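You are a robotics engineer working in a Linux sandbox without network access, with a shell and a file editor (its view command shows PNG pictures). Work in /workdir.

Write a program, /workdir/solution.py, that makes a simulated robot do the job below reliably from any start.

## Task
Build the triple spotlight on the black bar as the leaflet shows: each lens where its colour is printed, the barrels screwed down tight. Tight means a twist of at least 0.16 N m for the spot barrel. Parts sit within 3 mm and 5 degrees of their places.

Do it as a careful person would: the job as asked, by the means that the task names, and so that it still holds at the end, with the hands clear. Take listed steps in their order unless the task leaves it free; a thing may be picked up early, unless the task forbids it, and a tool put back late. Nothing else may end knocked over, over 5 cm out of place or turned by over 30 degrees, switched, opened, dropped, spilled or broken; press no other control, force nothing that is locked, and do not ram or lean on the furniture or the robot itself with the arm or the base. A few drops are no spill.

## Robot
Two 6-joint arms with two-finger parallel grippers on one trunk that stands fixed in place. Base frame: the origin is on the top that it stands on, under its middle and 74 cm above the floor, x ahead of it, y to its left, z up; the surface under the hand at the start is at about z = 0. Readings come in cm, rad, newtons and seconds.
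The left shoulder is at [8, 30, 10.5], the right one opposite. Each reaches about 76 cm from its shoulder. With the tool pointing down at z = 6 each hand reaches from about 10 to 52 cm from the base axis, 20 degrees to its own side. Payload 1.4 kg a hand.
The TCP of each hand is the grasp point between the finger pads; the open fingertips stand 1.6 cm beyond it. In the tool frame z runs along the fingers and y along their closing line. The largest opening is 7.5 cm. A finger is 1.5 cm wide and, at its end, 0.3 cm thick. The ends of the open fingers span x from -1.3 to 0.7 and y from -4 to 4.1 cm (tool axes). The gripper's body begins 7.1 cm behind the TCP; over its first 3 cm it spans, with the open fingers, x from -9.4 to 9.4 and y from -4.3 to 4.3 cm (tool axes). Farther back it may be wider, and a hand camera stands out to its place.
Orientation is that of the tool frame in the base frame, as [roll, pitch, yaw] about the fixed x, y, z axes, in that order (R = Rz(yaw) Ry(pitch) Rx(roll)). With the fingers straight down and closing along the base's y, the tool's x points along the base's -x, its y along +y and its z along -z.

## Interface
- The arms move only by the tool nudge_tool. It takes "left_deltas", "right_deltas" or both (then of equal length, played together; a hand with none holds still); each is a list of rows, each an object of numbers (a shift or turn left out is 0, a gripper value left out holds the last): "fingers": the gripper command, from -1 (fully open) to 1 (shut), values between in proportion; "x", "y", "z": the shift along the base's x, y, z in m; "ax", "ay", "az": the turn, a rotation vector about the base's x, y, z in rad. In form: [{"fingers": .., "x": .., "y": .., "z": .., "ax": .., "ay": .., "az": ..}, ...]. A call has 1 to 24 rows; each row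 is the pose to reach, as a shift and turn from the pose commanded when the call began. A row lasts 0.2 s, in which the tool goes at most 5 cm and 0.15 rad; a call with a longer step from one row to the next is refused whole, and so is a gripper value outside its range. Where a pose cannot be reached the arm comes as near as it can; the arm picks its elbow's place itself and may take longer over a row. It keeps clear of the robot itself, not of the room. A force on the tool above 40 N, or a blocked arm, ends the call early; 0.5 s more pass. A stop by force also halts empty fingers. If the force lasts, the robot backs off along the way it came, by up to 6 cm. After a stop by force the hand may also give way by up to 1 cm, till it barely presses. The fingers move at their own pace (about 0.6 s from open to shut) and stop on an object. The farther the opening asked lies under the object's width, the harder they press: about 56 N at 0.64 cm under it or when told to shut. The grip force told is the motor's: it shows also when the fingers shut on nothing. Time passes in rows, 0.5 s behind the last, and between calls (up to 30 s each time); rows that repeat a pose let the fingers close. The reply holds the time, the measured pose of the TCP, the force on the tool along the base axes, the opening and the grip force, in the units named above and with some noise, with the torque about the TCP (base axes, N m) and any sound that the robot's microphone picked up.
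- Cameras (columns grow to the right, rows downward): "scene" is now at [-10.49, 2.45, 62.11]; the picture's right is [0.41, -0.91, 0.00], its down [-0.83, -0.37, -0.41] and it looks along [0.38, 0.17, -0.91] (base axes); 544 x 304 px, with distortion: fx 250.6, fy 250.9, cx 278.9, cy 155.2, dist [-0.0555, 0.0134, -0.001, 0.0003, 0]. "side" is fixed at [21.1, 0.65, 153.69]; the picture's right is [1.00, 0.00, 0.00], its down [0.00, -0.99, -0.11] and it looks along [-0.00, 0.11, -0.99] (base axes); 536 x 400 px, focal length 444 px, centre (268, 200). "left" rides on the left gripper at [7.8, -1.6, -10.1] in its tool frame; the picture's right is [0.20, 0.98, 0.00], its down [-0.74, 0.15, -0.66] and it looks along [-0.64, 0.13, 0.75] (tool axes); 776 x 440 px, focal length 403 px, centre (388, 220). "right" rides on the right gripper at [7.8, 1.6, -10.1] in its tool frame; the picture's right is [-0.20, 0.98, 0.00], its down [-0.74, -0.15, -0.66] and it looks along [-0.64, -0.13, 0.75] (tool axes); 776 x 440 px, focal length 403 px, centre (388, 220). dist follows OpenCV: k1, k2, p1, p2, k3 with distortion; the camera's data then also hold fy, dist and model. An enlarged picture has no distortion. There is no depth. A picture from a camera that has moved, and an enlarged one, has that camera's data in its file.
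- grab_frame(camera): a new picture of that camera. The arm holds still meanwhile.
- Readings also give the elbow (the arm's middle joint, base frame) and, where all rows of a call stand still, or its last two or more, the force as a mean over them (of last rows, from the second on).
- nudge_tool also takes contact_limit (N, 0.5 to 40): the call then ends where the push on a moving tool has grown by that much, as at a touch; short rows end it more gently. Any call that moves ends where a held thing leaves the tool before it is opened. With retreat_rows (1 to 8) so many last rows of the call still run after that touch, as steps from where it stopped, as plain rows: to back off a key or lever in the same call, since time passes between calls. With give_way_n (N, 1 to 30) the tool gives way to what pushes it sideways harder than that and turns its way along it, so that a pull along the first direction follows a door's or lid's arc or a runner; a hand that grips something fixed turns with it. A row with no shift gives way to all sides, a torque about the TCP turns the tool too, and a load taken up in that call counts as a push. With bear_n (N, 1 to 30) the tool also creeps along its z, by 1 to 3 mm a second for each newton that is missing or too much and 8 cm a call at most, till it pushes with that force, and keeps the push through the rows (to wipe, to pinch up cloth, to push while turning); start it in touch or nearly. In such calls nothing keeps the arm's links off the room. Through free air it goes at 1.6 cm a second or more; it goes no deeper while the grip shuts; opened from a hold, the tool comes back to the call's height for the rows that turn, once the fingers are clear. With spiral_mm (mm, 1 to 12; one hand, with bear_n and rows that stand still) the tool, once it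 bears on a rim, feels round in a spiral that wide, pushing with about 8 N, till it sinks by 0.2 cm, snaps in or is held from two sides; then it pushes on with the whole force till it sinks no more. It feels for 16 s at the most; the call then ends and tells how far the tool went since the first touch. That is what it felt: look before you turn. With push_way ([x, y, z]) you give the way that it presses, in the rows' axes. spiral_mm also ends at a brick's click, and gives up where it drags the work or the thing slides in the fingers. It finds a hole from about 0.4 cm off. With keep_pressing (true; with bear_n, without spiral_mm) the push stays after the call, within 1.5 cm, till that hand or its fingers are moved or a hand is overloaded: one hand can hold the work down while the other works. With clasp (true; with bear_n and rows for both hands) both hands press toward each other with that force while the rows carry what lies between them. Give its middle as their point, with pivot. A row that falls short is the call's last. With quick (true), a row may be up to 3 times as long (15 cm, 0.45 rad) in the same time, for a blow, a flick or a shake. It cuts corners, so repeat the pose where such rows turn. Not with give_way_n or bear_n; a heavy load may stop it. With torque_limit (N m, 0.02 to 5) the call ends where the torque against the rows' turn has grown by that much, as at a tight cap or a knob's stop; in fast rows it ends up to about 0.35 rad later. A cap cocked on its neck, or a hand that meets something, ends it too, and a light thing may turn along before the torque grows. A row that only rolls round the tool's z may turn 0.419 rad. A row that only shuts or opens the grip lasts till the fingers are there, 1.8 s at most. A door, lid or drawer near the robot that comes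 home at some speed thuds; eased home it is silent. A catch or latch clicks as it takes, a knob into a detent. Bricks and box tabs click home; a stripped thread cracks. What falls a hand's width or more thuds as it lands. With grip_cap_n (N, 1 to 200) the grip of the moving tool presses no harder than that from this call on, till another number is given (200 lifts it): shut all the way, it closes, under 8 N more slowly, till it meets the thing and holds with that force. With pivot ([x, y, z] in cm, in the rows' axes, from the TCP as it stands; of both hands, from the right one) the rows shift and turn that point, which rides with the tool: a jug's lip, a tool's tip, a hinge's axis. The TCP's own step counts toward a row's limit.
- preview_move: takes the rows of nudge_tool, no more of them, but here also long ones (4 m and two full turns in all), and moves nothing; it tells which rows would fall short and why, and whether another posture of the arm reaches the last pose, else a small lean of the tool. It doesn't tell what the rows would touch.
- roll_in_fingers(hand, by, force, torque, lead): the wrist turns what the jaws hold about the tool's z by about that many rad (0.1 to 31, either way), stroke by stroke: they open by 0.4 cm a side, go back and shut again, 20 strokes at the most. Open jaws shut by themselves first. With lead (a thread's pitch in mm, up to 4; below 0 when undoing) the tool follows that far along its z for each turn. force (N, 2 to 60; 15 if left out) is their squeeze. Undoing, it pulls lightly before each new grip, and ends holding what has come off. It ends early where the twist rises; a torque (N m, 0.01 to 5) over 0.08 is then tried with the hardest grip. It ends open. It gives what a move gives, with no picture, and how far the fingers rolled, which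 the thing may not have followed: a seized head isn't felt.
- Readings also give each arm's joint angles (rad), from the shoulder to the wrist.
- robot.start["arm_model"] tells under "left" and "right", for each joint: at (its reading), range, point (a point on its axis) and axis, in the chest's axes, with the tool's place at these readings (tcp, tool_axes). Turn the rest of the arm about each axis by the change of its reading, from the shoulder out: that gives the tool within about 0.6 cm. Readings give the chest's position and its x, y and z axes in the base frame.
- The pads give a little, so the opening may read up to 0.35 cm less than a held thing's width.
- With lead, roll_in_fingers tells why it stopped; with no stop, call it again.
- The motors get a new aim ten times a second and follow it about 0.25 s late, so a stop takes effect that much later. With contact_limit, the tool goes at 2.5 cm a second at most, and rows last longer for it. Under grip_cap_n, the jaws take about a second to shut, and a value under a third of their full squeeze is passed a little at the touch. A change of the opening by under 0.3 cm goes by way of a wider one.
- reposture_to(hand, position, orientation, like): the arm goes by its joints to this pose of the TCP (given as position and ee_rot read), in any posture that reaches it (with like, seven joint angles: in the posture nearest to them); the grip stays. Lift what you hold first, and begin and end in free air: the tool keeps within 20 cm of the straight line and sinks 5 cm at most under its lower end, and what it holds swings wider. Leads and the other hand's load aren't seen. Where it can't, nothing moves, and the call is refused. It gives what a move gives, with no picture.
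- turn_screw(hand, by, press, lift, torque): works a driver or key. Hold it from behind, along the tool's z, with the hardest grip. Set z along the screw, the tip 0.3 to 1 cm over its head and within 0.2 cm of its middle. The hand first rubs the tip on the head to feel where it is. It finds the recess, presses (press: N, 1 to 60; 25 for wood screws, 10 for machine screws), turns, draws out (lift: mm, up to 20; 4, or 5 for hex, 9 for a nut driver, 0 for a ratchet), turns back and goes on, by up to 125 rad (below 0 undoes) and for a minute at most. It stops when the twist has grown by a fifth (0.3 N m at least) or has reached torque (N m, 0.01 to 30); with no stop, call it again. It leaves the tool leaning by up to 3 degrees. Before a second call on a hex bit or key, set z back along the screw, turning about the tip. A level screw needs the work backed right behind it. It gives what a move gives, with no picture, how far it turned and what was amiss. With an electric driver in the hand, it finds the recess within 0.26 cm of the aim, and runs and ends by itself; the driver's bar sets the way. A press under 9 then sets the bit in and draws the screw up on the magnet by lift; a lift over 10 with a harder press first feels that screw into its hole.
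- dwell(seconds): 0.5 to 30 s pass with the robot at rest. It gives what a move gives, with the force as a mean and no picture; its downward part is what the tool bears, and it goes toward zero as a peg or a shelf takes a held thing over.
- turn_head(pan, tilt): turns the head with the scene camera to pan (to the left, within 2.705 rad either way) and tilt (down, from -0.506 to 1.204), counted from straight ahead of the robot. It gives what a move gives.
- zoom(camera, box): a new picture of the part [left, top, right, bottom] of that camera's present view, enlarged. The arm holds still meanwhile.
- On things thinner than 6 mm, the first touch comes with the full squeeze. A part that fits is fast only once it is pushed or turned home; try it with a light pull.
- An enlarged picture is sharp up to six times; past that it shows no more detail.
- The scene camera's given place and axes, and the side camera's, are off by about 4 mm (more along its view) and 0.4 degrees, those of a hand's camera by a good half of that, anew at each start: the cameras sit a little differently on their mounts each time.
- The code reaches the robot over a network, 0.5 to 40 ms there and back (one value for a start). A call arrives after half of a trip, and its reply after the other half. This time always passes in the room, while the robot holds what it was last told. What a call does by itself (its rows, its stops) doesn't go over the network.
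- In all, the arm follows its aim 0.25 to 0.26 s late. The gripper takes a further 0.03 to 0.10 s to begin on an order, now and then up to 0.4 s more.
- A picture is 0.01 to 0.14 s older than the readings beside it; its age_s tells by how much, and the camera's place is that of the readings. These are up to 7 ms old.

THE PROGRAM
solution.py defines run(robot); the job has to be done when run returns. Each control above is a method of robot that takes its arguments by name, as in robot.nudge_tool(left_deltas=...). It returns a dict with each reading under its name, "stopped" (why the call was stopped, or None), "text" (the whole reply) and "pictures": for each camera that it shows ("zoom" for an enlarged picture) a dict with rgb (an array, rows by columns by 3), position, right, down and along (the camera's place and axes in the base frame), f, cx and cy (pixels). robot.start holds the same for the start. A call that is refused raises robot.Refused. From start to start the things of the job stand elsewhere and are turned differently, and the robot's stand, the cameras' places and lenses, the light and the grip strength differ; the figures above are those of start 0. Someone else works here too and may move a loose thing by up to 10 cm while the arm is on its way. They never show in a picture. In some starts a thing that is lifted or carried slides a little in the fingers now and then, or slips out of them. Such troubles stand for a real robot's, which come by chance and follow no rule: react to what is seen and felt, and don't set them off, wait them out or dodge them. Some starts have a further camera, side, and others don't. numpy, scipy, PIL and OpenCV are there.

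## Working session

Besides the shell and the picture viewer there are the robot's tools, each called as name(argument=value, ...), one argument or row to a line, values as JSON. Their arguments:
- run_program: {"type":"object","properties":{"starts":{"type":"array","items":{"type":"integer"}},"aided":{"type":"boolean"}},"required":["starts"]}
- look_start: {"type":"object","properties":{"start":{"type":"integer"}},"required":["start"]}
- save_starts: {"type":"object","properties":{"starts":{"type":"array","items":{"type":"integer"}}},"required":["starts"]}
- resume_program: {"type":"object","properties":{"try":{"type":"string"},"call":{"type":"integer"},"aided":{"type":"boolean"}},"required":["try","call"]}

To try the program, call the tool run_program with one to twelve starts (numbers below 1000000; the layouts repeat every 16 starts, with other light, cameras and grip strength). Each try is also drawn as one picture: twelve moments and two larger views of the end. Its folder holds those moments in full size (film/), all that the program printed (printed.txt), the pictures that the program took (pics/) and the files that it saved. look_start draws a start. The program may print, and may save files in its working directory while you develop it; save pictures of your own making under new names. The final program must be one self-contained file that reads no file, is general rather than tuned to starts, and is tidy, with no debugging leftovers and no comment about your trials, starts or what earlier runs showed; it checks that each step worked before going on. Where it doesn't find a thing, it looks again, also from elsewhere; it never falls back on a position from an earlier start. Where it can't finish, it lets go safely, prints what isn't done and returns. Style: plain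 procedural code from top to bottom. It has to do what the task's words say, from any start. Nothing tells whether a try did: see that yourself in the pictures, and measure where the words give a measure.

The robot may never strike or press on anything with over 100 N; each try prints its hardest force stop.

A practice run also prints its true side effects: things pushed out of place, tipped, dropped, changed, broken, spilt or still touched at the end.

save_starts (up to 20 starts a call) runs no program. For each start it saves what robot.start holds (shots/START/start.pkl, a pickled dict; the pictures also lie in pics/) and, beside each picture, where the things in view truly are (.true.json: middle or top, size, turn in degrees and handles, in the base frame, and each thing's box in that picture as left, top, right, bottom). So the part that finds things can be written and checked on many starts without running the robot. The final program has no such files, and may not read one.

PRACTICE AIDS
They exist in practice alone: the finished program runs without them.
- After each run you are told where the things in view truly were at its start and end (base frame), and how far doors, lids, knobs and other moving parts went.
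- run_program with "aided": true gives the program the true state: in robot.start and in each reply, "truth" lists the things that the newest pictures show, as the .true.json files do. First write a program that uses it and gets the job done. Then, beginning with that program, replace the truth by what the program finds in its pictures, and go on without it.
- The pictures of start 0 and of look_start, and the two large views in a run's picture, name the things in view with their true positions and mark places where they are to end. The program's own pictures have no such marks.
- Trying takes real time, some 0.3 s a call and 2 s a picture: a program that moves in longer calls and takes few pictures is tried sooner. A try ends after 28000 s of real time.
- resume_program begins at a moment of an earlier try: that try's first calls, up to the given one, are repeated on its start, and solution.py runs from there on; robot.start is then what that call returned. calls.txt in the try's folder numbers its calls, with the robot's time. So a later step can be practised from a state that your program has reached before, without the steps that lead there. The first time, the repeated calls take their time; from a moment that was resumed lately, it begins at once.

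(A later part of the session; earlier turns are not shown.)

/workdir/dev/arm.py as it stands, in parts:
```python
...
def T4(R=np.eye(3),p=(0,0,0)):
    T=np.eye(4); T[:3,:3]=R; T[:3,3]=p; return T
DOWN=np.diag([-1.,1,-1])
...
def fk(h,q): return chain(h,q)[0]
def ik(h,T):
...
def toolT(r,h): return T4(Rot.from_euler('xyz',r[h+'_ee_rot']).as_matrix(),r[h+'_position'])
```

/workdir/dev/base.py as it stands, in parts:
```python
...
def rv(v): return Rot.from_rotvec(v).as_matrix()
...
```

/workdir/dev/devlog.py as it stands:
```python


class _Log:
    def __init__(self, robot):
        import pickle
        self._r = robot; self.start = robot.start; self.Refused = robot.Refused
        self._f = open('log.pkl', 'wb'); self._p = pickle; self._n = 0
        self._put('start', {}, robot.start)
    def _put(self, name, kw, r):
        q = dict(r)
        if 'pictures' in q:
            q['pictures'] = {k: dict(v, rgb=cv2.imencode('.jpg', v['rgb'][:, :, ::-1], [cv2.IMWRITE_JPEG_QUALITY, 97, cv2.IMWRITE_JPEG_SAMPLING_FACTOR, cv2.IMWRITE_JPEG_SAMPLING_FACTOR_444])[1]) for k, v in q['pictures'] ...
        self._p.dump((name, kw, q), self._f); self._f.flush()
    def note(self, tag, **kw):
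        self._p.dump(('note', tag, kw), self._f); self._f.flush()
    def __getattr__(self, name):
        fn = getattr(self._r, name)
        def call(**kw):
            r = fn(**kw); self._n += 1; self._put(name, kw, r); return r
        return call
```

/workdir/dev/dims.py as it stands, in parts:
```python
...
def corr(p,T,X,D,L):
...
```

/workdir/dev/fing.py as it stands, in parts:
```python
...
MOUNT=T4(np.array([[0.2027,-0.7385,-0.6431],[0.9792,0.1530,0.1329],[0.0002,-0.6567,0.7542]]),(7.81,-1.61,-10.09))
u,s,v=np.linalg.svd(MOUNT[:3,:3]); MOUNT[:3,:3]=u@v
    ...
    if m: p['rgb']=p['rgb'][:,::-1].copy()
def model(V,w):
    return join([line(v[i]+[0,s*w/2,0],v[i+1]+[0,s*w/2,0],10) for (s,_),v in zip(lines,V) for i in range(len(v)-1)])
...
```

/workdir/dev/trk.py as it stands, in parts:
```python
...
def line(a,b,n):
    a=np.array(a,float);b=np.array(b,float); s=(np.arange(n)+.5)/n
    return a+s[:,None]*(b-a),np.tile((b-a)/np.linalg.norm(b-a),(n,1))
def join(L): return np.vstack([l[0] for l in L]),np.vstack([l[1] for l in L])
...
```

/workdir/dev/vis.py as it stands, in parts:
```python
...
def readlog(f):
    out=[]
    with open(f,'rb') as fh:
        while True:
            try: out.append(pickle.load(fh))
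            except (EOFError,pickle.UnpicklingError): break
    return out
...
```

View /workdir/pics/a.png

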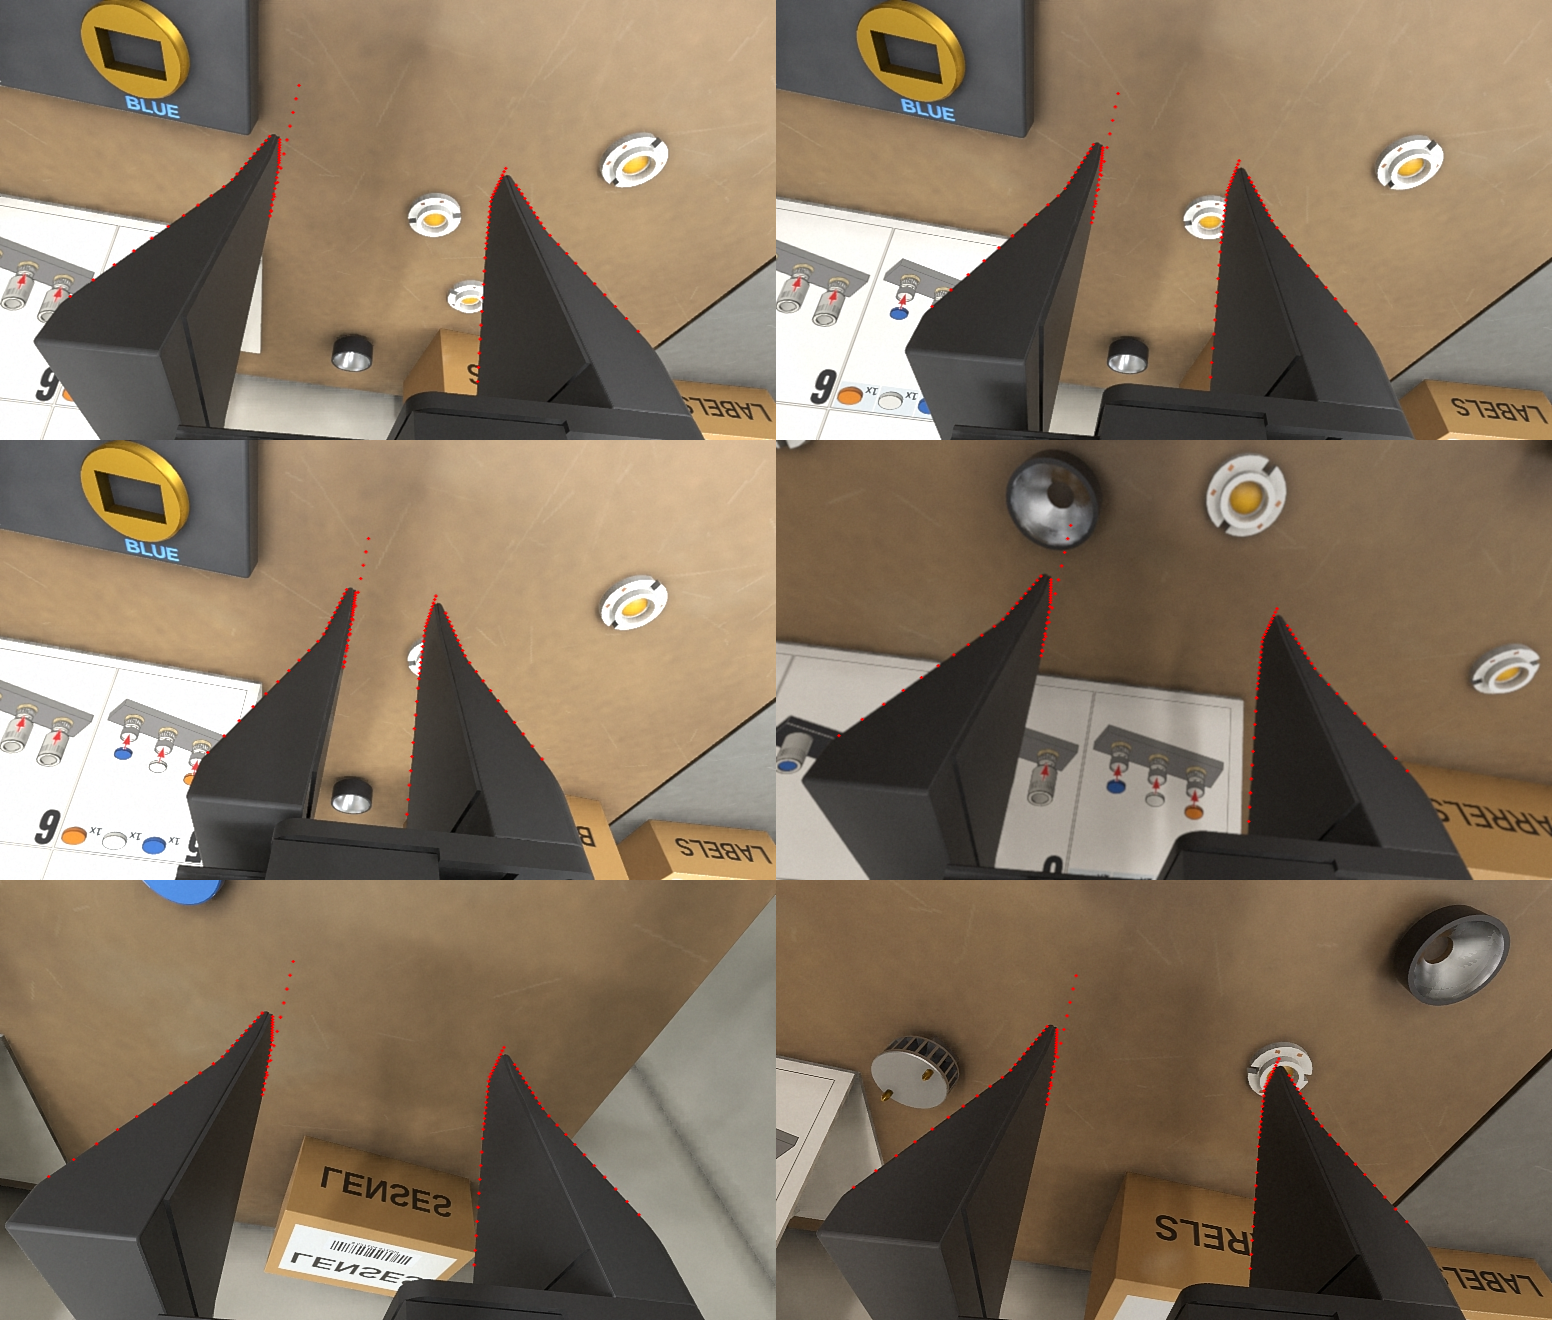

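```bash
cd /workdir; python3 - <<'EOF'
s=open('dev/fing.py').read()
s=s[:s.index("def model(V,w)")]+'''
def model(v,w):
    xo,zt,x1,x2,z2,x3,d3i,d1,d2,z3,d3=v; L=[]
    for s in (-1,1):
        I=np.array([(xo,0,zt),(x1,0,zt),(x2,0,z2),(x3,d3i,-3.4)]); O=np.array([(xo,d1,zt),(xo,d2,z3),(xo,d3,-4.6)])
        for A in (I,O):
            A=(A+[0,w/2,0])*[1,s,1]; L+=[line(A[i],A[i+1],10) for i in range(len(A)-1)]
    return join(L)
v0=np.array([.58,1.47,-.45,-1.8,.12,-4.76,.14,.28,.75,-1.25,2.15]); n=len(v0)
x=np.zeros(n+6*g)
def unpack(x): return v0+x[:n],x[n:].reshape(g,6)
def cam(o): return np.linalg.inv(T4(rv(o[3:]*0.018),o[:3]+MOUNT[:3,3])@T4(MOUNT[:3,:3]))
for L in (16,12,8,5,3,2,2):
    V,off=unpack(x); obs=[corr(p,cam(off[gi]),*model(V,w),L) for p,w,gi,m in views]
    def f(x):
        V,off=unpack(x); r=[x[:n]*(100 if L>10 else 2),x[n:]*2,off.mean(0)*100]; M={w:model(V,w)[0] for w in set(v[1] for v in views)}
        for (p,w,gi,m),(q,nn,ww) in zip(views,obs):
            T=cam(off[gi]); r.append(((pix(p,M[w]@T[:3,:3].T+T[:3,3])-q)*nn).sum(1)*ww)
        return np.concatenate(r)
    o=least_squares(f,x,loss='cauchy',f_scale=L*.3,max_nfev=8); x=o.x
V,off=unpack(x); print(V,np.median(np.abs(o.fun)))
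print(off.std(0),off[:2])
'''
open('dev/fing.py','w').write(s)
EOF
python3 dev/fing.py | tail -3
```

```text
[ 0.598  1.477 -0.509 -1.734  0.129 -4.99   0.227  0.261  0.747 -1.242  2.146] 0.0868608586449661
[0.263 0.161 0.24  0.495 0.403 0.304] [[-0.243  0.004  0.18   0.115 -0.184  0.371]
 [ 0.382 -0.191 -0.111 -0.169  0.252  0.053]]
```

```bash
cd /workdir; cat > dev/e4.py <<'EOF'
QC={}
def rows(h,qs,fingers=None):
    T0=fk(h,QC[h]); out=[]
    for q in qs:
        T=fk(h,q); w=Rot.from_matrix(T[:3,:3]@T0[:3,:3].T).as_rotvec()
        out.append(dict(zip(['x','y','z','ax','ay','az'],np.r_[(T[:3,3]-T0[:3,3])/100,w].tolist())))
    QC[h]=np.array(qs[-1]); return {h+'_deltas':out}
def run(robot):
    robot=_Log(robot); rng=np.random.default_rng(1)
    for h,P in (('left',[30,14,12]),('right',[36,-8,12])):
        T=T4(rv([0,0,0.3 if h=='right' else -0.3])@DOWN,P)
        robot.reposture_to(hand=h,position=P,orientation=Rot.from_matrix(T[:3,:3]).as_euler('xyz').tolist())
        q0=QC[h]=ik(h,T)
        def do(qs,tag):
            r=robot.nudge_tool(**rows(h,qs)); robot.note(tag,h=h,qc=QC[h],q=ik(h,toolT(r,h)),qs=qs,F=r[h+'_force']); return r
        D=np.array([8,28,18,24,16,14])/1000
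        for i in range(30):
            do([q0+D*rng.uniform(-2,2,6)],'step')
        for i in range(12):
            q=q0+D*rng.uniform(-1,1,6)
            do([q+D*a*(-1)**k for k,a in enumerate(np.linspace(2.0,0.5,16))]+[q],'dither1')
        for i in range(12):
            q=q0+D*rng.uniform(-1,1,6)
            do([q+D*a*(-1)**k for k,a in enumerate(np.linspace(2.0,0.6,11)) for _ in range(2)]+[q],'dither2')
        for i in range(14):
            q=q0+D*rng.uniform(-.3,.3,6); b=q-D*2-0.02*np.array([.5,1,1,1,1,1])
            do([b,b]+[b+(q-b)*s for s in np.linspace(.2,1,5)],'ramp')
        for i in range(14):
            q=q0+D*rng.uniform(-.3,.3,6); b=q-D*2-0.02*np.array([.5,1,1,1,1,1])
            do([b,b]+[b+(q-b)*s for s in [.4,.7,.8,.85,.9,.925,.95,.975,1]],'slow')
        do([QC[h]+(ik(h,T4(DOWN,[30,30 if h=='left' else -30,14]))-QC[h])*s for s in np.linspace(.1,1,10)],'away')
EOF
cat dev/arm.py dev/devlog.py dev/e4.py > solution.py
```

```text
(no output)
```

run_program(
  starts=[9,0,25],
)

```text
start 9: the program crashed; ended at 24 s after 32 calls; force stops 0; side effects: none; picture: runs/008_start9/film.png
truly, at the start (base frame, cm): ceiling bar middle [33.2, 6.1, 1.7], turned 90.0 degrees; heat sink middle [13.3, 10.8, 1.8], turned -142.0 degrees; led module middle [42.4, 35.0, 0.6], turned -67.0 degrees; reflector cup middle [19.3, 19.5, 1.2], turned 18.0 degrees; amber lens middle [43.7, -11.9, 0.6], turned -137.0 degrees; heat sink middle [19.4, 52.1, 1.8], turned 160.0 degrees; led module middle [34.3, 46.4, 0.6], turned 169.0 degrees; reflector cup middle [19.3, 33.3, 1.2], turned -142.0 degrees; white lens middle [39.3, -46.7, 0.6], turned -99.0 degrees; heat sink middle [22.4, 7.5, 1.8], turned 4.0 degrees; led module middle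 [51.2, 41.2, 0.6], turned -107.0 degrees; reflector cup middle [63.0, 32.1, 1.2], turned 144.0 degrees; blue lens middle [20.9, -16.8, 0.6], turned 111.0 degrees; spot barrel middle [10.6, -4.4, 3.5], turned 28.0 degrees; spot barrel middle [44.6, -36.3, 3.5], turned -141.0 degrees; spot barrel middle [20.6, -41.0, 3.5], turned -60.0 degrees
truly, at the end (base frame, cm): ceiling bar middle [33.2, 6.1, 1.7], turned 90.0 degrees; heat sink middle [13.3, 10.8, 1.8], turned -142.0 degrees; led module middle [42.4, 35.0, 0.6], turned -67.0 degrees; reflector cup middle [19.3, 19.5, 1.2], turned 18.0 degrees; amber lens middle [43.7, -11.9, 0.6], turned -137.0 degrees; heat sink middle [19.4, 52.1, 1.8], turned 160.0 degrees; led module middle [34.3, 46.4, 0.6], turned 169.0 degrees; reflector cup middle [19.3, 33.3, 1.2], turned -142.0 degrees; white lens middle [39.3, -46.7, 0.6], turned -99.0 degrees; heat sink middle [22.4, 7.5, 1.8], turned 4.0 degrees; led module middle [51.2, 41.2, 0.6], turned -107.0 degrees; reflector cup middle [63.0, 32.1, 1.2], turned 144.0 degrees; blue lens middle [20.9, -16.8, 0.6], turned 111.0 degrees; spot barrel middle [10.6, -4.4, 3.5], turned 28.0 degrees; spot barrel middle [44.6, -36.3, 3.5], turned -141.0 degrees; spot barrel middle [20.6, -41.0, 3.5], turned -60.0 degrees
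Traceback (most recent call last):
  File "solution.py", line 69, in run
    do([q+D*a*(-1)**k for k,a in enumerate(np.linspace(2.0,0.5,16))]+[q],'dither1')
    ~~^^^^^^^^^^^^^^^^^^^^^^^^^^^^^^^^^^^^^^^^^^^^^^^^^^^^^^^^^^^^^^^^^^^^^^^^^^^^^
  File "solution.py", line 63, in do
    r=robot.nudge_tool(**rows(h,qs)); robot.note(tag,h=h,qc=QC[h],q=ik(h,toolT(r,h)),qs=qs,F=r[h+'_force']); return r
  File "solution.py", line 47, in call
    r = fn(**kw); self._n += 1; self._put(name, kw, r); return r
Refused: row 1 steps farther than a row can; nothing moved

start 0: the program crashed; ended at 23 s after 32 calls; force stops 0; side effects: none; picture: runs/008_start0/film.png
truly, at the start (base frame, cm): ceiling bar middle [19.3, 4.7, 1.7], turned -72.0 degrees; heat sink middle [21.3, 26.6, 1.8], turned 123.0 degrees; led module middle [38.0, 10.1, 0.6], turned 9.0 degrees; reflector cup middle [16.0, 60.3, 1.2], turned 44.0 degrees; amber lens middle [33.3, 2.7, 0.6], turned 124.0 degrees; heat sink middle [15.4, 44.1, 1.8], turned 149.0 degrees; led module middle [38.4, 33.1, 0.6], turned 156.0 degrees; reflector cup middle [32.0, 58.9, 1.2], turned 44.0 degrees; white lens middle [33.1, -32.8, 0.6], turned 10.0 degrees; heat sink middle [32.2, 48.1, 1.8], turned -61.0 degrees; led module middle [46.6, 54.0, 0.6], turned 130.0 degrees; reflector cup middle [40.0, 23.6, 1.2], turned 110.0 degrees; blue lens middle [39.0, -18.4, 0.6], turned -171.0 degrees; spot barrel middle [4.8, -12.8, 3.5], turned -66.0 degrees; spot barrel middle [16.8, -20.5, 3.5], turned -125.0 degrees; spot barrel middle [43.1, -2.9, 3.5], turned -85.0 degrees
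truly, at the end (base frame, cm): ceiling bar middle [19.3, 4.7, 1.7], turned -72.0 degrees; heat sink middle [21.3, 26.6, 1.8], turned 123.0 degrees; led module middle [38.0, 10.1, 0.6], turned 9.0 degrees; reflector cup middle [16.0, 60.3, 1.2], turned 44.0 degrees; amber lens middle [33.3, 2.7, 0.6], turned 124.0 degrees; heat sink middle [15.4, 44.1, 1.8], turned 149.0 degrees; led module middle [38.4, 33.1, 0.6], turned 156.0 degrees; reflector cup middle [32.0, 58.9, 1.2], turned 44.0 degrees; white lens middle [33.1, -32.8, 0.6], turned 10.0 degrees; heat sink middle [32.2, 48.1, 1.8], turned -61.0 degrees; led module middle [46.6, 54.0, 0.6], turned 130.0 degrees; reflector cup middle [40.0, 23.6, 1.2], turned 110.0 degrees; blue lens middle [39.0, -18.4, 0.6], turned -171.0 degrees; spot barrel middle [4.8, -12.8, 3.5], turned -66.0 degrees; spot barrel middle [16.8, -20.5, 3.5], turned -125.0 degrees; spot barrel middle [43.1, -2.9, 3.5], turned -85.0 degrees
Traceback (most recent call last):
  File "solution.py", line 69, in run
    do([q+D*a*(-1)**k for k,a in enumerate(np.linspace(2.0,0.5,16))]+[q],'dither1')
    ~~^^^^^^^^^^^^^^^^^^^^^^^^^^^^^^^^^^^^^^^^^^^^^^^^^^^^^^^^^^^^^^^^^^^^^^^^^^^^^
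  File "solution.py", line 63, in do
    r=robot.nudge_tool(**rows(h,qs)); robot.note(tag,h=h,qc=QC[h],q=ik(h,toolT(r,h)),qs=qs,F=r[h+'_force']); return r
  File "solution.py", line 47, in call
    r = fn(**kw); self._n += 1; self._put(name, kw, r); return r
Refused: row 1 steps farther than a row can; nothing moved

start 25: the program crashed; ended at 23 s after 32 calls; force stops 0; side effects: none; picture: runs/008_start25/film.png
truly, at the start (base frame, cm): ceiling bar middle [33.2, 6.1, 1.7], turned 90.0 degrees; heat sink middle [13.3, 10.8, 1.8], turned -142.0 degrees; led module middle [42.4, 35.0, 0.6], turned -67.0 degrees; reflector cup middle [19.3, 19.5, 1.2], turned 18.0 degrees; amber lens middle [43.7, -11.9, 0.6], turned -137.0 degrees; heat sink middle [19.4, 52.1, 1.8], turned 160.0 degrees; led module middle [34.3, 46.4, 0.6], turned 169.0 degrees; reflector cup middle [19.3, 33.3, 1.2], turned -142.0 degrees; white lens middle [39.3, -46.7, 0.6], turned -99.0 degrees; heat sink middle [22.4, 7.5, 1.8], turned 4.0 degrees; led module middle [51.2, 41.2, 0.6], turned -107.0 degrees; reflector cup middle [63.0, 32.1, 1.2], turned 144.0 degrees; blue lens middle [20.9, -16.8, 0.6], turned 111.0 degrees; spot barrel middle [10.6, -4.4, 3.5], turned 28.0 degrees; spot barrel middle [44.6, -36.3, 3.5], turned -141.0 degrees; spot barrel middle [20.6, -41.0, 3.5], turned -60.0 degrees
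truly, at the end (base frame, cm): ceiling bar middle [33.2, 6.1, 1.7], turned 90.0 degrees; heat sink middle [13.3, 10.8, 1.8], turned -142.0 degrees; led module middle [42.4, 35.0, 0.6], turned -67.0 degrees; reflector cup middle [19.3, 19.5, 1.2], turned 18.0 degrees; amber lens middle [43.7, -11.9, 0.6], turned -137.0 degrees; heat sink middle [19.4, 52.1, 1.8], turned 160.0 degrees; led module middle [34.3, 46.4, 0.6], turned 169.0 degrees; reflector cup middle [19.3, 33.3, 1.2], turned -142.0 degrees; white lens middle [39.3, -46.7, 0.6], turned -99.0 degrees; heat sink middle [22.4, 7.5, 1.8], turned 4.0 degrees; led module middle [51.2, 41.2, 0.6], turned -107.0 degrees; reflector cup middle [63.0, 32.1, 1.2], turned 144.0 degrees; blue lens middle [20.9, -16.8, 0.6], turned 111.0 degrees; spot barrel middle [10.6, -4.4, 3.5], turned 28.0 degrees; spot barrel middle [44.6, -36.3, 3.5], turned -141.0 degrees; spot barrel middle [20.6, -41.0, 3.5], turned -60.0 degrees
Traceback (most recent call last):
  File "solution.py", line 69, in run
    do([q+D*a*(-1)**k for k,a in enumerate(np.linspace(2.0,0.5,16))]+[q],'dither1')
    ~~^^^^^^^^^^^^^^^^^^^^^^^^^^^^^^^^^^^^^^^^^^^^^^^^^^^^^^^^^^^^^^^^^^^^^^^^^^^^^
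  File "solution.py", line 63, in do
    r=robot.nudge_tool(**rows(h,qs)); robot.note(tag,h=h,qc=QC[h],q=ik(h,toolT(r,h)),qs=qs,F=r[h+'_force']); return r
  File "solution.py", line 47, in call
    r = fn(**kw); self._n += 1; self._put(name, kw, r); return r
Refused: row 1 steps farther than a row can; nothing moved
```

```bash
cd /workdir; cat > dev/a5.py <<'EOF'
import sys,glob; sys.path.insert(0,'dev'); sys.path.insert(0,'.')
from vis import readlog
from arm import *
np.set_printoptions(linewidth=200,suppress=True,precision=1)
import matplotlib; matplotlib.use('Agg'); import matplotlib.pyplot as plt
fig,ax=plt.subplots(6,6,figsize=(20,15)); row=0
for f in sorted(glob.glob('runs/008_*/log.pkl')):
  L=readlog(f)
  for h in ('left','right'):
    N=[(k,r) for n,k,r in L if n=='note' and r['h']==h]
    print(f,h)
    for tag in ('dither1','dither2','ramp','slow'):
        e=np.array([r['q']-r['qc'] for k,r in N if k==tag])*1000; p=np.array([fk(h,r['q'])[:3,3]-fk(h,r['qc'])[:3,3] for k,r in N if k==tag])*10
        print('  ',tag,'mean',e.mean(0),'std',e.std(0),'pos std mm',p.std(0))
    S=[r for k,r in N if k=='step']
    for j in range(6):
        ax[row,j].plot([(b['qc'][j]-a['q'][j])*1000 for a,b in zip(S,S[1:])],[(b['q'][j]-a['q'][j])*1000 for a,b in zip(S,S[1:])],'.'); ax[row,j].grid()
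    row+=1
plt.tight_layout(); plt.savefig('pics/a.png',dpi=80)
EOF
python3 dev/a5.py
```

```text
Traceback (most recent call last):
  File "/workdir/dev/a5.py", line 5, in <module>
    import matplotlib; matplotlib.use('Agg'); import matplotlib.pyplot as plt
    ^^^^^^^^^^^^^^^^^
ModuleNotFoundError: No module named 'matplotlib'
```

```bash
cd /workdir && ls -la . dev runs && cat dev/arm.py && cat dev/devlog.py && cat dev/e4.py
```

```text
.:
total 40
drwxr-xr-x  7 agent agent 4096 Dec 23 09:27 .
drwxr-xr-x 22 root  root  4096 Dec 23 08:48 ..
drwxr-xr-x  2 agent agent 4096 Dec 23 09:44 dev
-rw-r--r--  1 agent agent  797 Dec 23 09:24 mont.py
drwxr-xr-x  2 agent agent 4096 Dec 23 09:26 pics
drwxr-xr-x 12 agent agent 4096 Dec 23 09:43 runs
drwxr-xr-x 18 agent agent 4096 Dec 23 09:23 shots
-rw-r--r--  1 agent agent 4141 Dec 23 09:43 solution.py
drwxr-xr-x  3 agent agent 4096 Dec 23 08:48 start0

dev:
total 140
drwxr-xr-x 2 agent agent  4096 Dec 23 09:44 .
drwxr-xr-x 7 agent agent  4096 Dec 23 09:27 ..
-rw-r--r-- 1 agent agent   760 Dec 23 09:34 a1.py
-rw-r--r-- 1 agent agent  2075 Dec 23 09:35 a2.py
-rw-r--r-- 1 agent agent  1605 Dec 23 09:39 a3.py
-rw-r--r-- 1 agent agent  1092 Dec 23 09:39 a4.py
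-rw-r--r-- 1 agent agent  1007 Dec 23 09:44 a5.py
-rw-r--r-- 1 agent agent  1506 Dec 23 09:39 arm.py
-rw-r--r-- 1 agent agent  1469 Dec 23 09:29 base.py
-rw-r--r-- 1 agent agent 52531 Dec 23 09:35 cal1.pkl
-rw-r--r-- 1 agent agent   918 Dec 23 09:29 devlog.py
-rw-r--r-- 1 agent agent  5707 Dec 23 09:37 dims.py
-rw-r--r-- 1 agent agent  1931 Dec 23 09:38 dims2.py
-rw-r--r-- 1 agent agent  1102 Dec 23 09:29 e1.py
-rw-r--r-- 1 agent agent   940 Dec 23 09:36 e2.py
-rw-r--r-- 1 agent agent   800 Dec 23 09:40 e3.py
-rw-r--r-- 1 agent agent  1717 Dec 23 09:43 e4.py
-rw-r--r-- 1 agent agent  2535 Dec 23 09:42 fing.py
-rw-r--r-- 1 agent agent  1532 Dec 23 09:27 kin.py
-rw-r--r-- 1 agent agent   520 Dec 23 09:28 m1.py
-rw-r--r-- 1 agent agent  2532 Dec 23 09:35 trk.py
-rw-r--r-- 1 agent agent  1472 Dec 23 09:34 vis.py

runs:
total 48
drwxr-xr-x 12 agent agent 4096 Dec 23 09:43 .
drwxr-xr-x  7 agent agent 4096 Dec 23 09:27 ..
drwxr-xr-x  4 agent agent 4096 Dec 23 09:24 002_start9
drwxr-xr-x  4 agent agent 4096 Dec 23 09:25 003_start9
drwxr-xr-x  4 agent agent 4096 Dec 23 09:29 004_start9
drwxr-xr-x  4 agent agent 4096 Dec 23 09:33 005_start9
drwxr-xr-x  4 agent agent 4096 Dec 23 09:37 006_start4
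drwxr-xr-x  4 agent agent 4096 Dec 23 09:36 006_start9
drwxr-xr-x  4 agent agent 4096 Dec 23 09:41 007_start9
drwxr-xr-x  4 agent agent 4096 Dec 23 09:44 008_start0
drwxr-xr-x  4 agent agent 4096 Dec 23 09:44 008_start25
drwxr-xr-x  4 agent agent 4096 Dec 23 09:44 008_start9
import numpy as np, cv2
from scipy.spatial.transform import Rotation as Rot
def rv(v): return Rot.from_rotvec(v).as_matrix()
def T4(R=np.eye(3),p=(0,0,0)):
    T=np.eye(4); T[:3,:3]=R; T[:3,3]=p; return T
DOWN=np.diag([-1.,1,-1])
BASE={'left':np.array([6.,30,10.5]),'right':np.array([6.,-30,10.5])}
LOW=np.array([-2.58,-1.536,0.035,-1.536,-1.536,-2.06]); HIGH=np.array([2.58,2.06,3.054,1.536,1.536,2.06])
def chain(h,q):
    R=rv([0,0,q[0]]); p=BASE[h].copy(); P=[p]; A=[np.array([0,0,1.])]
    p=p+R@[2,0,0]
    for a,v in ((q[1],[0,0,26.4]),(q[2],[-6,0,24.5]),(q[3],[0,0,7.4])):
        P.append(p); A.append(R[:,1]); R=R@rv([0,a,0]); p=p+R@v
    P.append(p); A.append(R[:,0]); R=R@rv([q[4],0,0])
    P.append(p); A.append(R[:,2]); R=R@rv([0,0,q[5]])
    p=p+R@[4.4,0,16.63]
    A=np.array(A); return T4(R,p),np.c_[np.cross(A,p-np.array(P)),A].T
def fk(h,q): return chain(h,q)[0]
def ik(h,T):
    R=T[:3,:3]; w=T[:3,3]-R@[4.4,0,16.63]-BASE[h]
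    q0=np.arctan2(w[1],w[0]); M=rv([0,0,-q0])@R
    pitch=np.arctan2(M[0,2],M[2,2])%(2*np.pi); q4=-np.arcsin(np.clip(M[1,2],-1,1)); q5=np.arctan2(M[1,0],M[1,1])
    x=np.hypot(w[0],w[1])-2-7.4*np.sin(pitch); z=w[2]-7.4*np.cos(pitch); L=np.hypot(6,24.5)
    c=(x*x+z*z-26.4**2-L*L)/(2*26.4*L)
    if abs(c)>1: return None
    e=np.arccos(c); q1=np.arctan2(x,z)-np.arctan2(L*np.sin(e),26.4+L*c); q2=e+np.arctan2(6,24.5)
    return np.array([q0,q1,q2,pitch-q1-q2,q4,q5])
def toolT(r,h): return T4(Rot.from_euler('xyz',r[h+'_ee_rot']).as_matrix(),r[h+'_position'])


class _Log:
    def __init__(self, robot):
        import pickle
        self._r = robot; self.start = robot.start; self.Refused = robot.Refused
        self._f = open('log.pkl', 'wb'); self._p = pickle; self._n = 0
        self._put('start', {}, robot.start)
    def _put(self, name, kw, r):
        q = dict(r)
        if 'pictures' in q:
            q['pictures'] = {k: dict(v, rgb=cv2.imencode('.jpg', v['rgb'][:, :, ::-1], [cv2.IMWRITE_JPEG_QUALITY, 97, cv2.IMWRITE_JPEG_SAMPLING_FACTOR, cv2.IMWRITE_JPEG_SAMPLING_FACTOR_444])[1]) for k, v in q['pictures'].items()}
        self._p.dump((name, kw, q), self._f); self._f.flush()
    def note(self, tag, **kw):
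        self._p.dump(('note', tag, kw), self._f); self._f.flush()
    def __getattr__(self, name):
        fn = getattr(self._r, name)
        def call(**kw):
            r = fn(**kw); self._n += 1; self._put(name, kw, r); return r
        return call
QC={}
def rows(h,qs,fingers=None):
    T0=fk(h,QC[h]); out=[]
    for q in qs:
        T=fk(h,q); w=Rot.from_matrix(T[:3,:3]@T0[:3,:3].T).as_rotvec()
        out.append(dict(zip(['x','y','z','ax','ay','az'],np.r_[(T[:3,3]-T0[:3,3])/100,w].tolist())))
    QC[h]=np.array(qs[-1]); return {h+'_deltas':out}
def run(robot):
    robot=_Log(robot); rng=np.random.default_rng(1)
    for h,P in (('left',[30,14,12]),('right',[36,-8,12])):
        T=T4(rv([0,0,0.3 if h=='right' else -0.3])@DOWN,P)
        robot.reposture_to(hand=h,position=P,orientation=Rot.from_matrix(T[:3,:3]).as_euler('xyz').tolist())
        q0=QC[h]=ik(h,T)
        def do(qs,tag):
            r=robot.nudge_tool(**rows(h,qs)); robot.note(tag,h=h,qc=QC[h],q=ik(h,toolT(r,h)),qs=qs,F=r[h+'_force']); return r
        D=np.array([8,28,18,24,16,14])/1000
        for i in range(30):
            do([q0+D*rng.uniform(-2,2,6)],'step')
        for i in range(12):
            q=q0+D*rng.uniform(-1,1,6)
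            do([q+D*a*(-1)**k for k,a in enumerate(np.linspace(2.0,0.5,16))]+[q],'dither1')
        for i in range(12):
            q=q0+D*rng.uniform(-1,1,6)
            do([q+D*a*(-1)**k for k,a in enumerate(np.linspace(2.0,0.6,11)) for _ in range(2)]+[q],'dither2')
        for i in range(14):
            q=q0+D*rng.uniform(-.3,.3,6); b=q-D*2-0.02*np.array([.5,1,1,1,1,1])
            do([b,b]+[b+(q-b)*s for s in np.linspace(.2,1,5)],'ramp')
        for i in range(14):
            q=q0+D*rng.uniform(-.3,.3,6); b=q-D*2-0.02*np.array([.5,1,1,1,1,1])
            do([b,b]+[b+(q-b)*s for s in [.4,.7,.8,.85,.9,.925,.95,.975,1]],'slow')
        do([QC[h]+(ik(h,T4(DOWN,[30,30 if h=='left' else -30,14]))-QC[h])*s for s in np.linspace(.1,1,10)],'away')
```

```bash
cd /workdir && cat dev/vis.py dev/trk.py dev/base.py dev/a5.py; cat mont.py
```

```text
import numpy as np, json, cv2
from scipy.spatial.transform import Rotation as Rot
from scipy import ndimage as ndi
from scipy.optimize import least_squares
def load(f):
    f=f[:-4] if f.endswith('.png') else f
    p=json.load(open(f+'.json'))
    for k in ('position','right','down','along','dist'):
        if k in p: p[k]=np.array(p[k],float)
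    p['rgb']=cv2.imread(f+'.png')[:,:,::-1].copy()
    return p
def axes(p): 
    R=np.array([p['right'],p['down'],p['along']]); u,s,v=np.linalg.svd(R); return u@v
def proj(p,P):
    d=(np.asarray(P,float)-p['position'])@axes(p).T
    x=d[...,0]/d[...,2]; y=d[...,1]/d[...,2]
    if 'dist' in p:
        k1,k2,p1,p2,k3=p['dist']; r2=x*x+y*y; k=1+r2*(k1+r2*(k2+r2*k3))
        x,y=x*k+2*p1*x*y+p2*(r2+2*x*x), y*k+p1*(r2+2*y*y)+2*p2*x*y
    return np.stack([p['cx']+p['f']*x,p['cy']+p.get('fy',p['f'])*y],-1)
def rect(p,c,z,half,res):
    g=np.arange(-half,half+1e-6,res)
    X,Y=np.meshgrid(-g,-g,indexing='ij')
    P=np.stack([c[0]+X,c[1]+Y,np.full(X.shape,z)],-1)
    uv=proj(p,P).astype(np.float32)-0.5
    return cv2.remap(p['rgb'],uv[...,0],uv[...,1],cv2.INTER_CUBIC)
import pickle
def readlog(f):
    out=[]
    with open(f,'rb') as fh:
        while True:
            try: out.append(pickle.load(fh))
            except (EOFError,pickle.UnpicklingError): break
    return out
def pic(r,k=None):
    k=k or list(r['pictures'])[0]
    p=dict(r['pictures'][k]); p['rgb']=cv2.imdecode(p['rgb'],1)[:,:,::-1].copy(); return p
import numpy as np, cv2
from scipy.spatial.transform import Rotation as Rot
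from scipy import ndimage as ndi
def rv(v): return Rot.from_rotvec(v).as_matrix()
def T4(R=np.eye(3),p=(0,0,0)):
    T=np.eye(4); T[:3,:3]=R; T[:3,3]=p; return T
def camT(p):
    u,s,v=np.linalg.svd(np.array([p['right'],p['down'],p['along']]).T); return T4(u@v,p['position'])
def pix(p,C): return np.stack([p['cx']+p['f']*C[...,0]/C[...,2],p['cy']+p['f']*C[...,1]/C[...,2]],-1)
def ring(r,z,n=60,c=(0,0)):
    a=np.arange(n)*2*np.pi/n
    return np.c_[c[0]+r*np.cos(a),c[1]+r*np.sin(a),np.full(n,z)],np.c_[-np.sin(a),np.cos(a),np.zeros(n)]
def line(a,b,n):
    a=np.array(a,float);b=np.array(b,float); s=(np.arange(n)+.5)/n
    return a+s[:,None]*(b-a),np.tile((b-a)/np.linalg.norm(b-a),(n,1))
def join(L): return np.vstack([l[0] for l in L]),np.vstack([l[1] for l in L])
def rectangle(cx,cy,hx,hy,z,n,m=0.85):
    return join([line((cx-hx*m,cy-hy,z),(cx+hx*m,cy-hy,z),n),line((cx+hx,cy-hy*m,z),(cx+hx,cy+hy*m,z),n),line((cx+hx*m,cy+hy,z),(cx-hx*m,cy+hy,z),n),line((cx-hx,cy+hy*m,z),(cx-hx,cy-hy*m,z),n)])
def sample(img,uv):
    return cv2.remap(img,uv[...,0].astype(np.float32)-0.5,uv[...,1].astype(np.float32)-0.5,cv2.INTER_LINEAR,borderMode=cv2.BORDER_REPLICATE)
def fit(p,T,X,D,reach=(12,8,5,3,2,2),blur=1.0,ret=False):
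    img=cv2.GaussianBlur(np.sqrt(p['rgb'].astype(np.float32)),(0,0),blur); H,W=img.shape[:2]
    for L in reach:
      for it in range(2):
        C=X@T[:3,:3].T+T[:3,3]; uv=pix(p,C); t=pix(p,C+0.01*D@T[:3,:3].T)-uv
        t/=np.linalg.norm(t,axis=1)[:,None]; n=np.c_[t[:,1],-t[:,0]]
        s=np.arange(-L-1,L+1.01,0.5)
        prof=sum(sample(img,uv[:,None]+s[None,:,None]*n[:,None]+k*t[:,None]) for k in (-1.5,0,1.5))/3
        g=np.linalg.norm(prof[:,2:]-prof[:,:-2],axis=2); s=s[1:-1]
        pk=(g[:,1:-1]>=g[:,2:])&(g[:,1:-1]>g[:,:-2])
        sc=np.where(pk,np.sqrt(g[:,1:-1])*np.exp(-0.5*(s[1:-1]/L)**2),0); k=sc.argmax(1)+1; i=np.arange(len(k))
        a,b,c=g[i,k-1],g[i,k],g[i,k+1]; d=s[k]+0.25*(a-c)/np.minimum(a-2*b+c,-1e-9)
        w=np.clip(b/0.4,0,1)**2*(sc.max(1)>0)*(uv[:,0]>3)*(uv[:,0]<W-3)*(uv[:,1]>3)*(uv[:,1]<H-3)
        G=np.c_[n[:,0],n[:,1],-(n[:,0]*C[:,0]+n[:,1]*C[:,1])/C[:,2]]*p['f']/C[:,2:]
        c0=C.mean(0); J=np.c_[G,np.cross(C-c0,G)]; x=np.zeros(6)
        for _ in range(5):
            e=d-J@x; ww=w/(1+(e/(0.2*L))**2)**2
            x=np.linalg.solve(J.T@(J*ww[:,None])+np.eye(6)*1e-1,J.T@(ww*d))
        R=rv(x[3:]); T=T4(R,c0-R@c0+x[:3])@T
    if ret: return T,uv,n,d-J@x,ww
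    return T
import numpy as np, cv2
from scipy.spatial.transform import Rotation as Rot
DOWN=np.diag([-1.,1,-1])
CMD={}
def rv(v): return Rot.from_rotvec(v).as_matrix()
def pose(r,h): return np.array(r[h+'_position']),Rot.from_euler('xyz',r[h+'_ee_rot']).as_matrix()
def repost(robot,h,P,R):
    r=robot.reposture_to(hand=h,position=[float(x) for x in P],orientation=Rot.from_matrix(R).as_euler('xyz').tolist())
    CMD[h]=(np.array(P,float),R.copy()); return r
def move(robot,h,P,R=None,fingers=None,step=3.0,hold=0,**kw):
    P0,R0=CMD[h]; P=np.array(P,float); R=R0 if R is None else R
    w=Rot.from_matrix(R@R0.T).as_rotvec(); d=P-P0
    n=max(1,int(np.ceil(max(np.linalg.norm(d)/step,np.linalg.norm(w)/0.14))))
    if n+hold>24:
        move(robot,h,P0+d/2,rv(w/2)@R0,fingers,step,**kw); return move(robot,h,P,R,fingers,step,hold,**kw)
    rows=[]
    for k in list(range(1,n+1))+[n]*hold:
        s=k/n; row=dict(zip(['x','y','z','ax','ay','az'],[float(v) for v in np.r_[d*s/100,w*s]]))
        if fingers is not None: row['fingers']=fingers
        rows.append(row)
    r=robot.nudge_tool(**{h+'_deltas':rows},**kw)
    CMD[h]=(P,R.copy())
    if r['stopped']: print('STOPPED',r['stopped'])
    return r
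def show(r,h,tag=''):
    P,R=pose(r,h); print(tag,'t',r['time'],'P',P,'dP',(P-CMD[h][0]).round(2),'dR',np.degrees(Rot.from_matrix(R@CMD[h][1].T).as_rotvec()).round(2),'F',r[h+'_force'],'T',r[h+'_wrist_torque'],'w',r[h+'_grip_width'],r[h+'_gripper_force'],r['stopped'])
import sys,glob; sys.path.insert(0,'dev'); sys.path.insert(0,'.')
from vis import readlog
from arm import *
np.set_printoptions(linewidth=200,suppress=True,precision=1)
import matplotlib; matplotlib.use('Agg'); import matplotlib.pyplot as plt
fig,ax=plt.subplots(6,6,figsize=(20,15)); row=0
for f in sorted(glob.glob('runs/008_*/log.pkl')):
  L=readlog(f)
  for h in ('left','right'):
    N=[(k,r) for n,k,r in L if n=='note' and r['h']==h]
    print(f,h)
    for tag in ('dither1','dither2','ramp','slow'):
        e=np.array([r['q']-r['qc'] for k,r in N if k==tag])*1000; p=np.array([fk(h,r['q'])[:3,3]-fk(h,r['qc'])[:3,3] for k,r in N if k==tag])*10
        print('  ',tag,'mean',e.mean(0),'std',e.std(0),'pos std mm',p.std(0))
    S=[r for k,r in N if k=='step']
    for j in range(6):
        ax[row,j].plot([(b['qc'][j]-a['q'][j])*1000 for a,b in zip(S,S[1:])],[(b['q'][j]-a['q'][j])*1000 for a,b in zip(S,S[1:])],'.'); ax[row,j].grid()
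    row+=1
plt.tight_layout(); plt.savefig('pics/a.png',dpi=80)
import sys,cv2,numpy as np,os
def mont(files,out,cols=3,w=None,label=True):
    ims=[cv2.imread(f) if isinstance(f,str) else f for f in files]
    if w: ims=[cv2.resize(i,(w,int(i.shape[0]*w/i.shape[1])),interpolation=cv2.INTER_AREA if w<i.shape[1] else cv2.INTER_CUBIC) for i in ims]
    H=max(i.shape[0] for i in ims); W=max(i.shape[1] for i in ims)
    rows=(len(ims)+cols-1)//cols
    M=np.zeros((rows*H,cols*W,3),np.uint8)
    for k,i in enumerate(ims):
        i=i.copy()
        if label and isinstance(files[k],str): cv2.putText(i,os.path.basename(files[k])[:-4],(3,14),0,0.5,(0,255,255),1)
        M[k//cols*H:k//cols*H+i.shape[0],k%cols*W:k%cols*W+i.shape[1]]=i
    cv2.imwrite(out,M)
if __name__=='__main__':
    mont(sys.argv[4:],sys.argv[1],int(sys.argv[2]),int(sys.argv[3]) or None)
```

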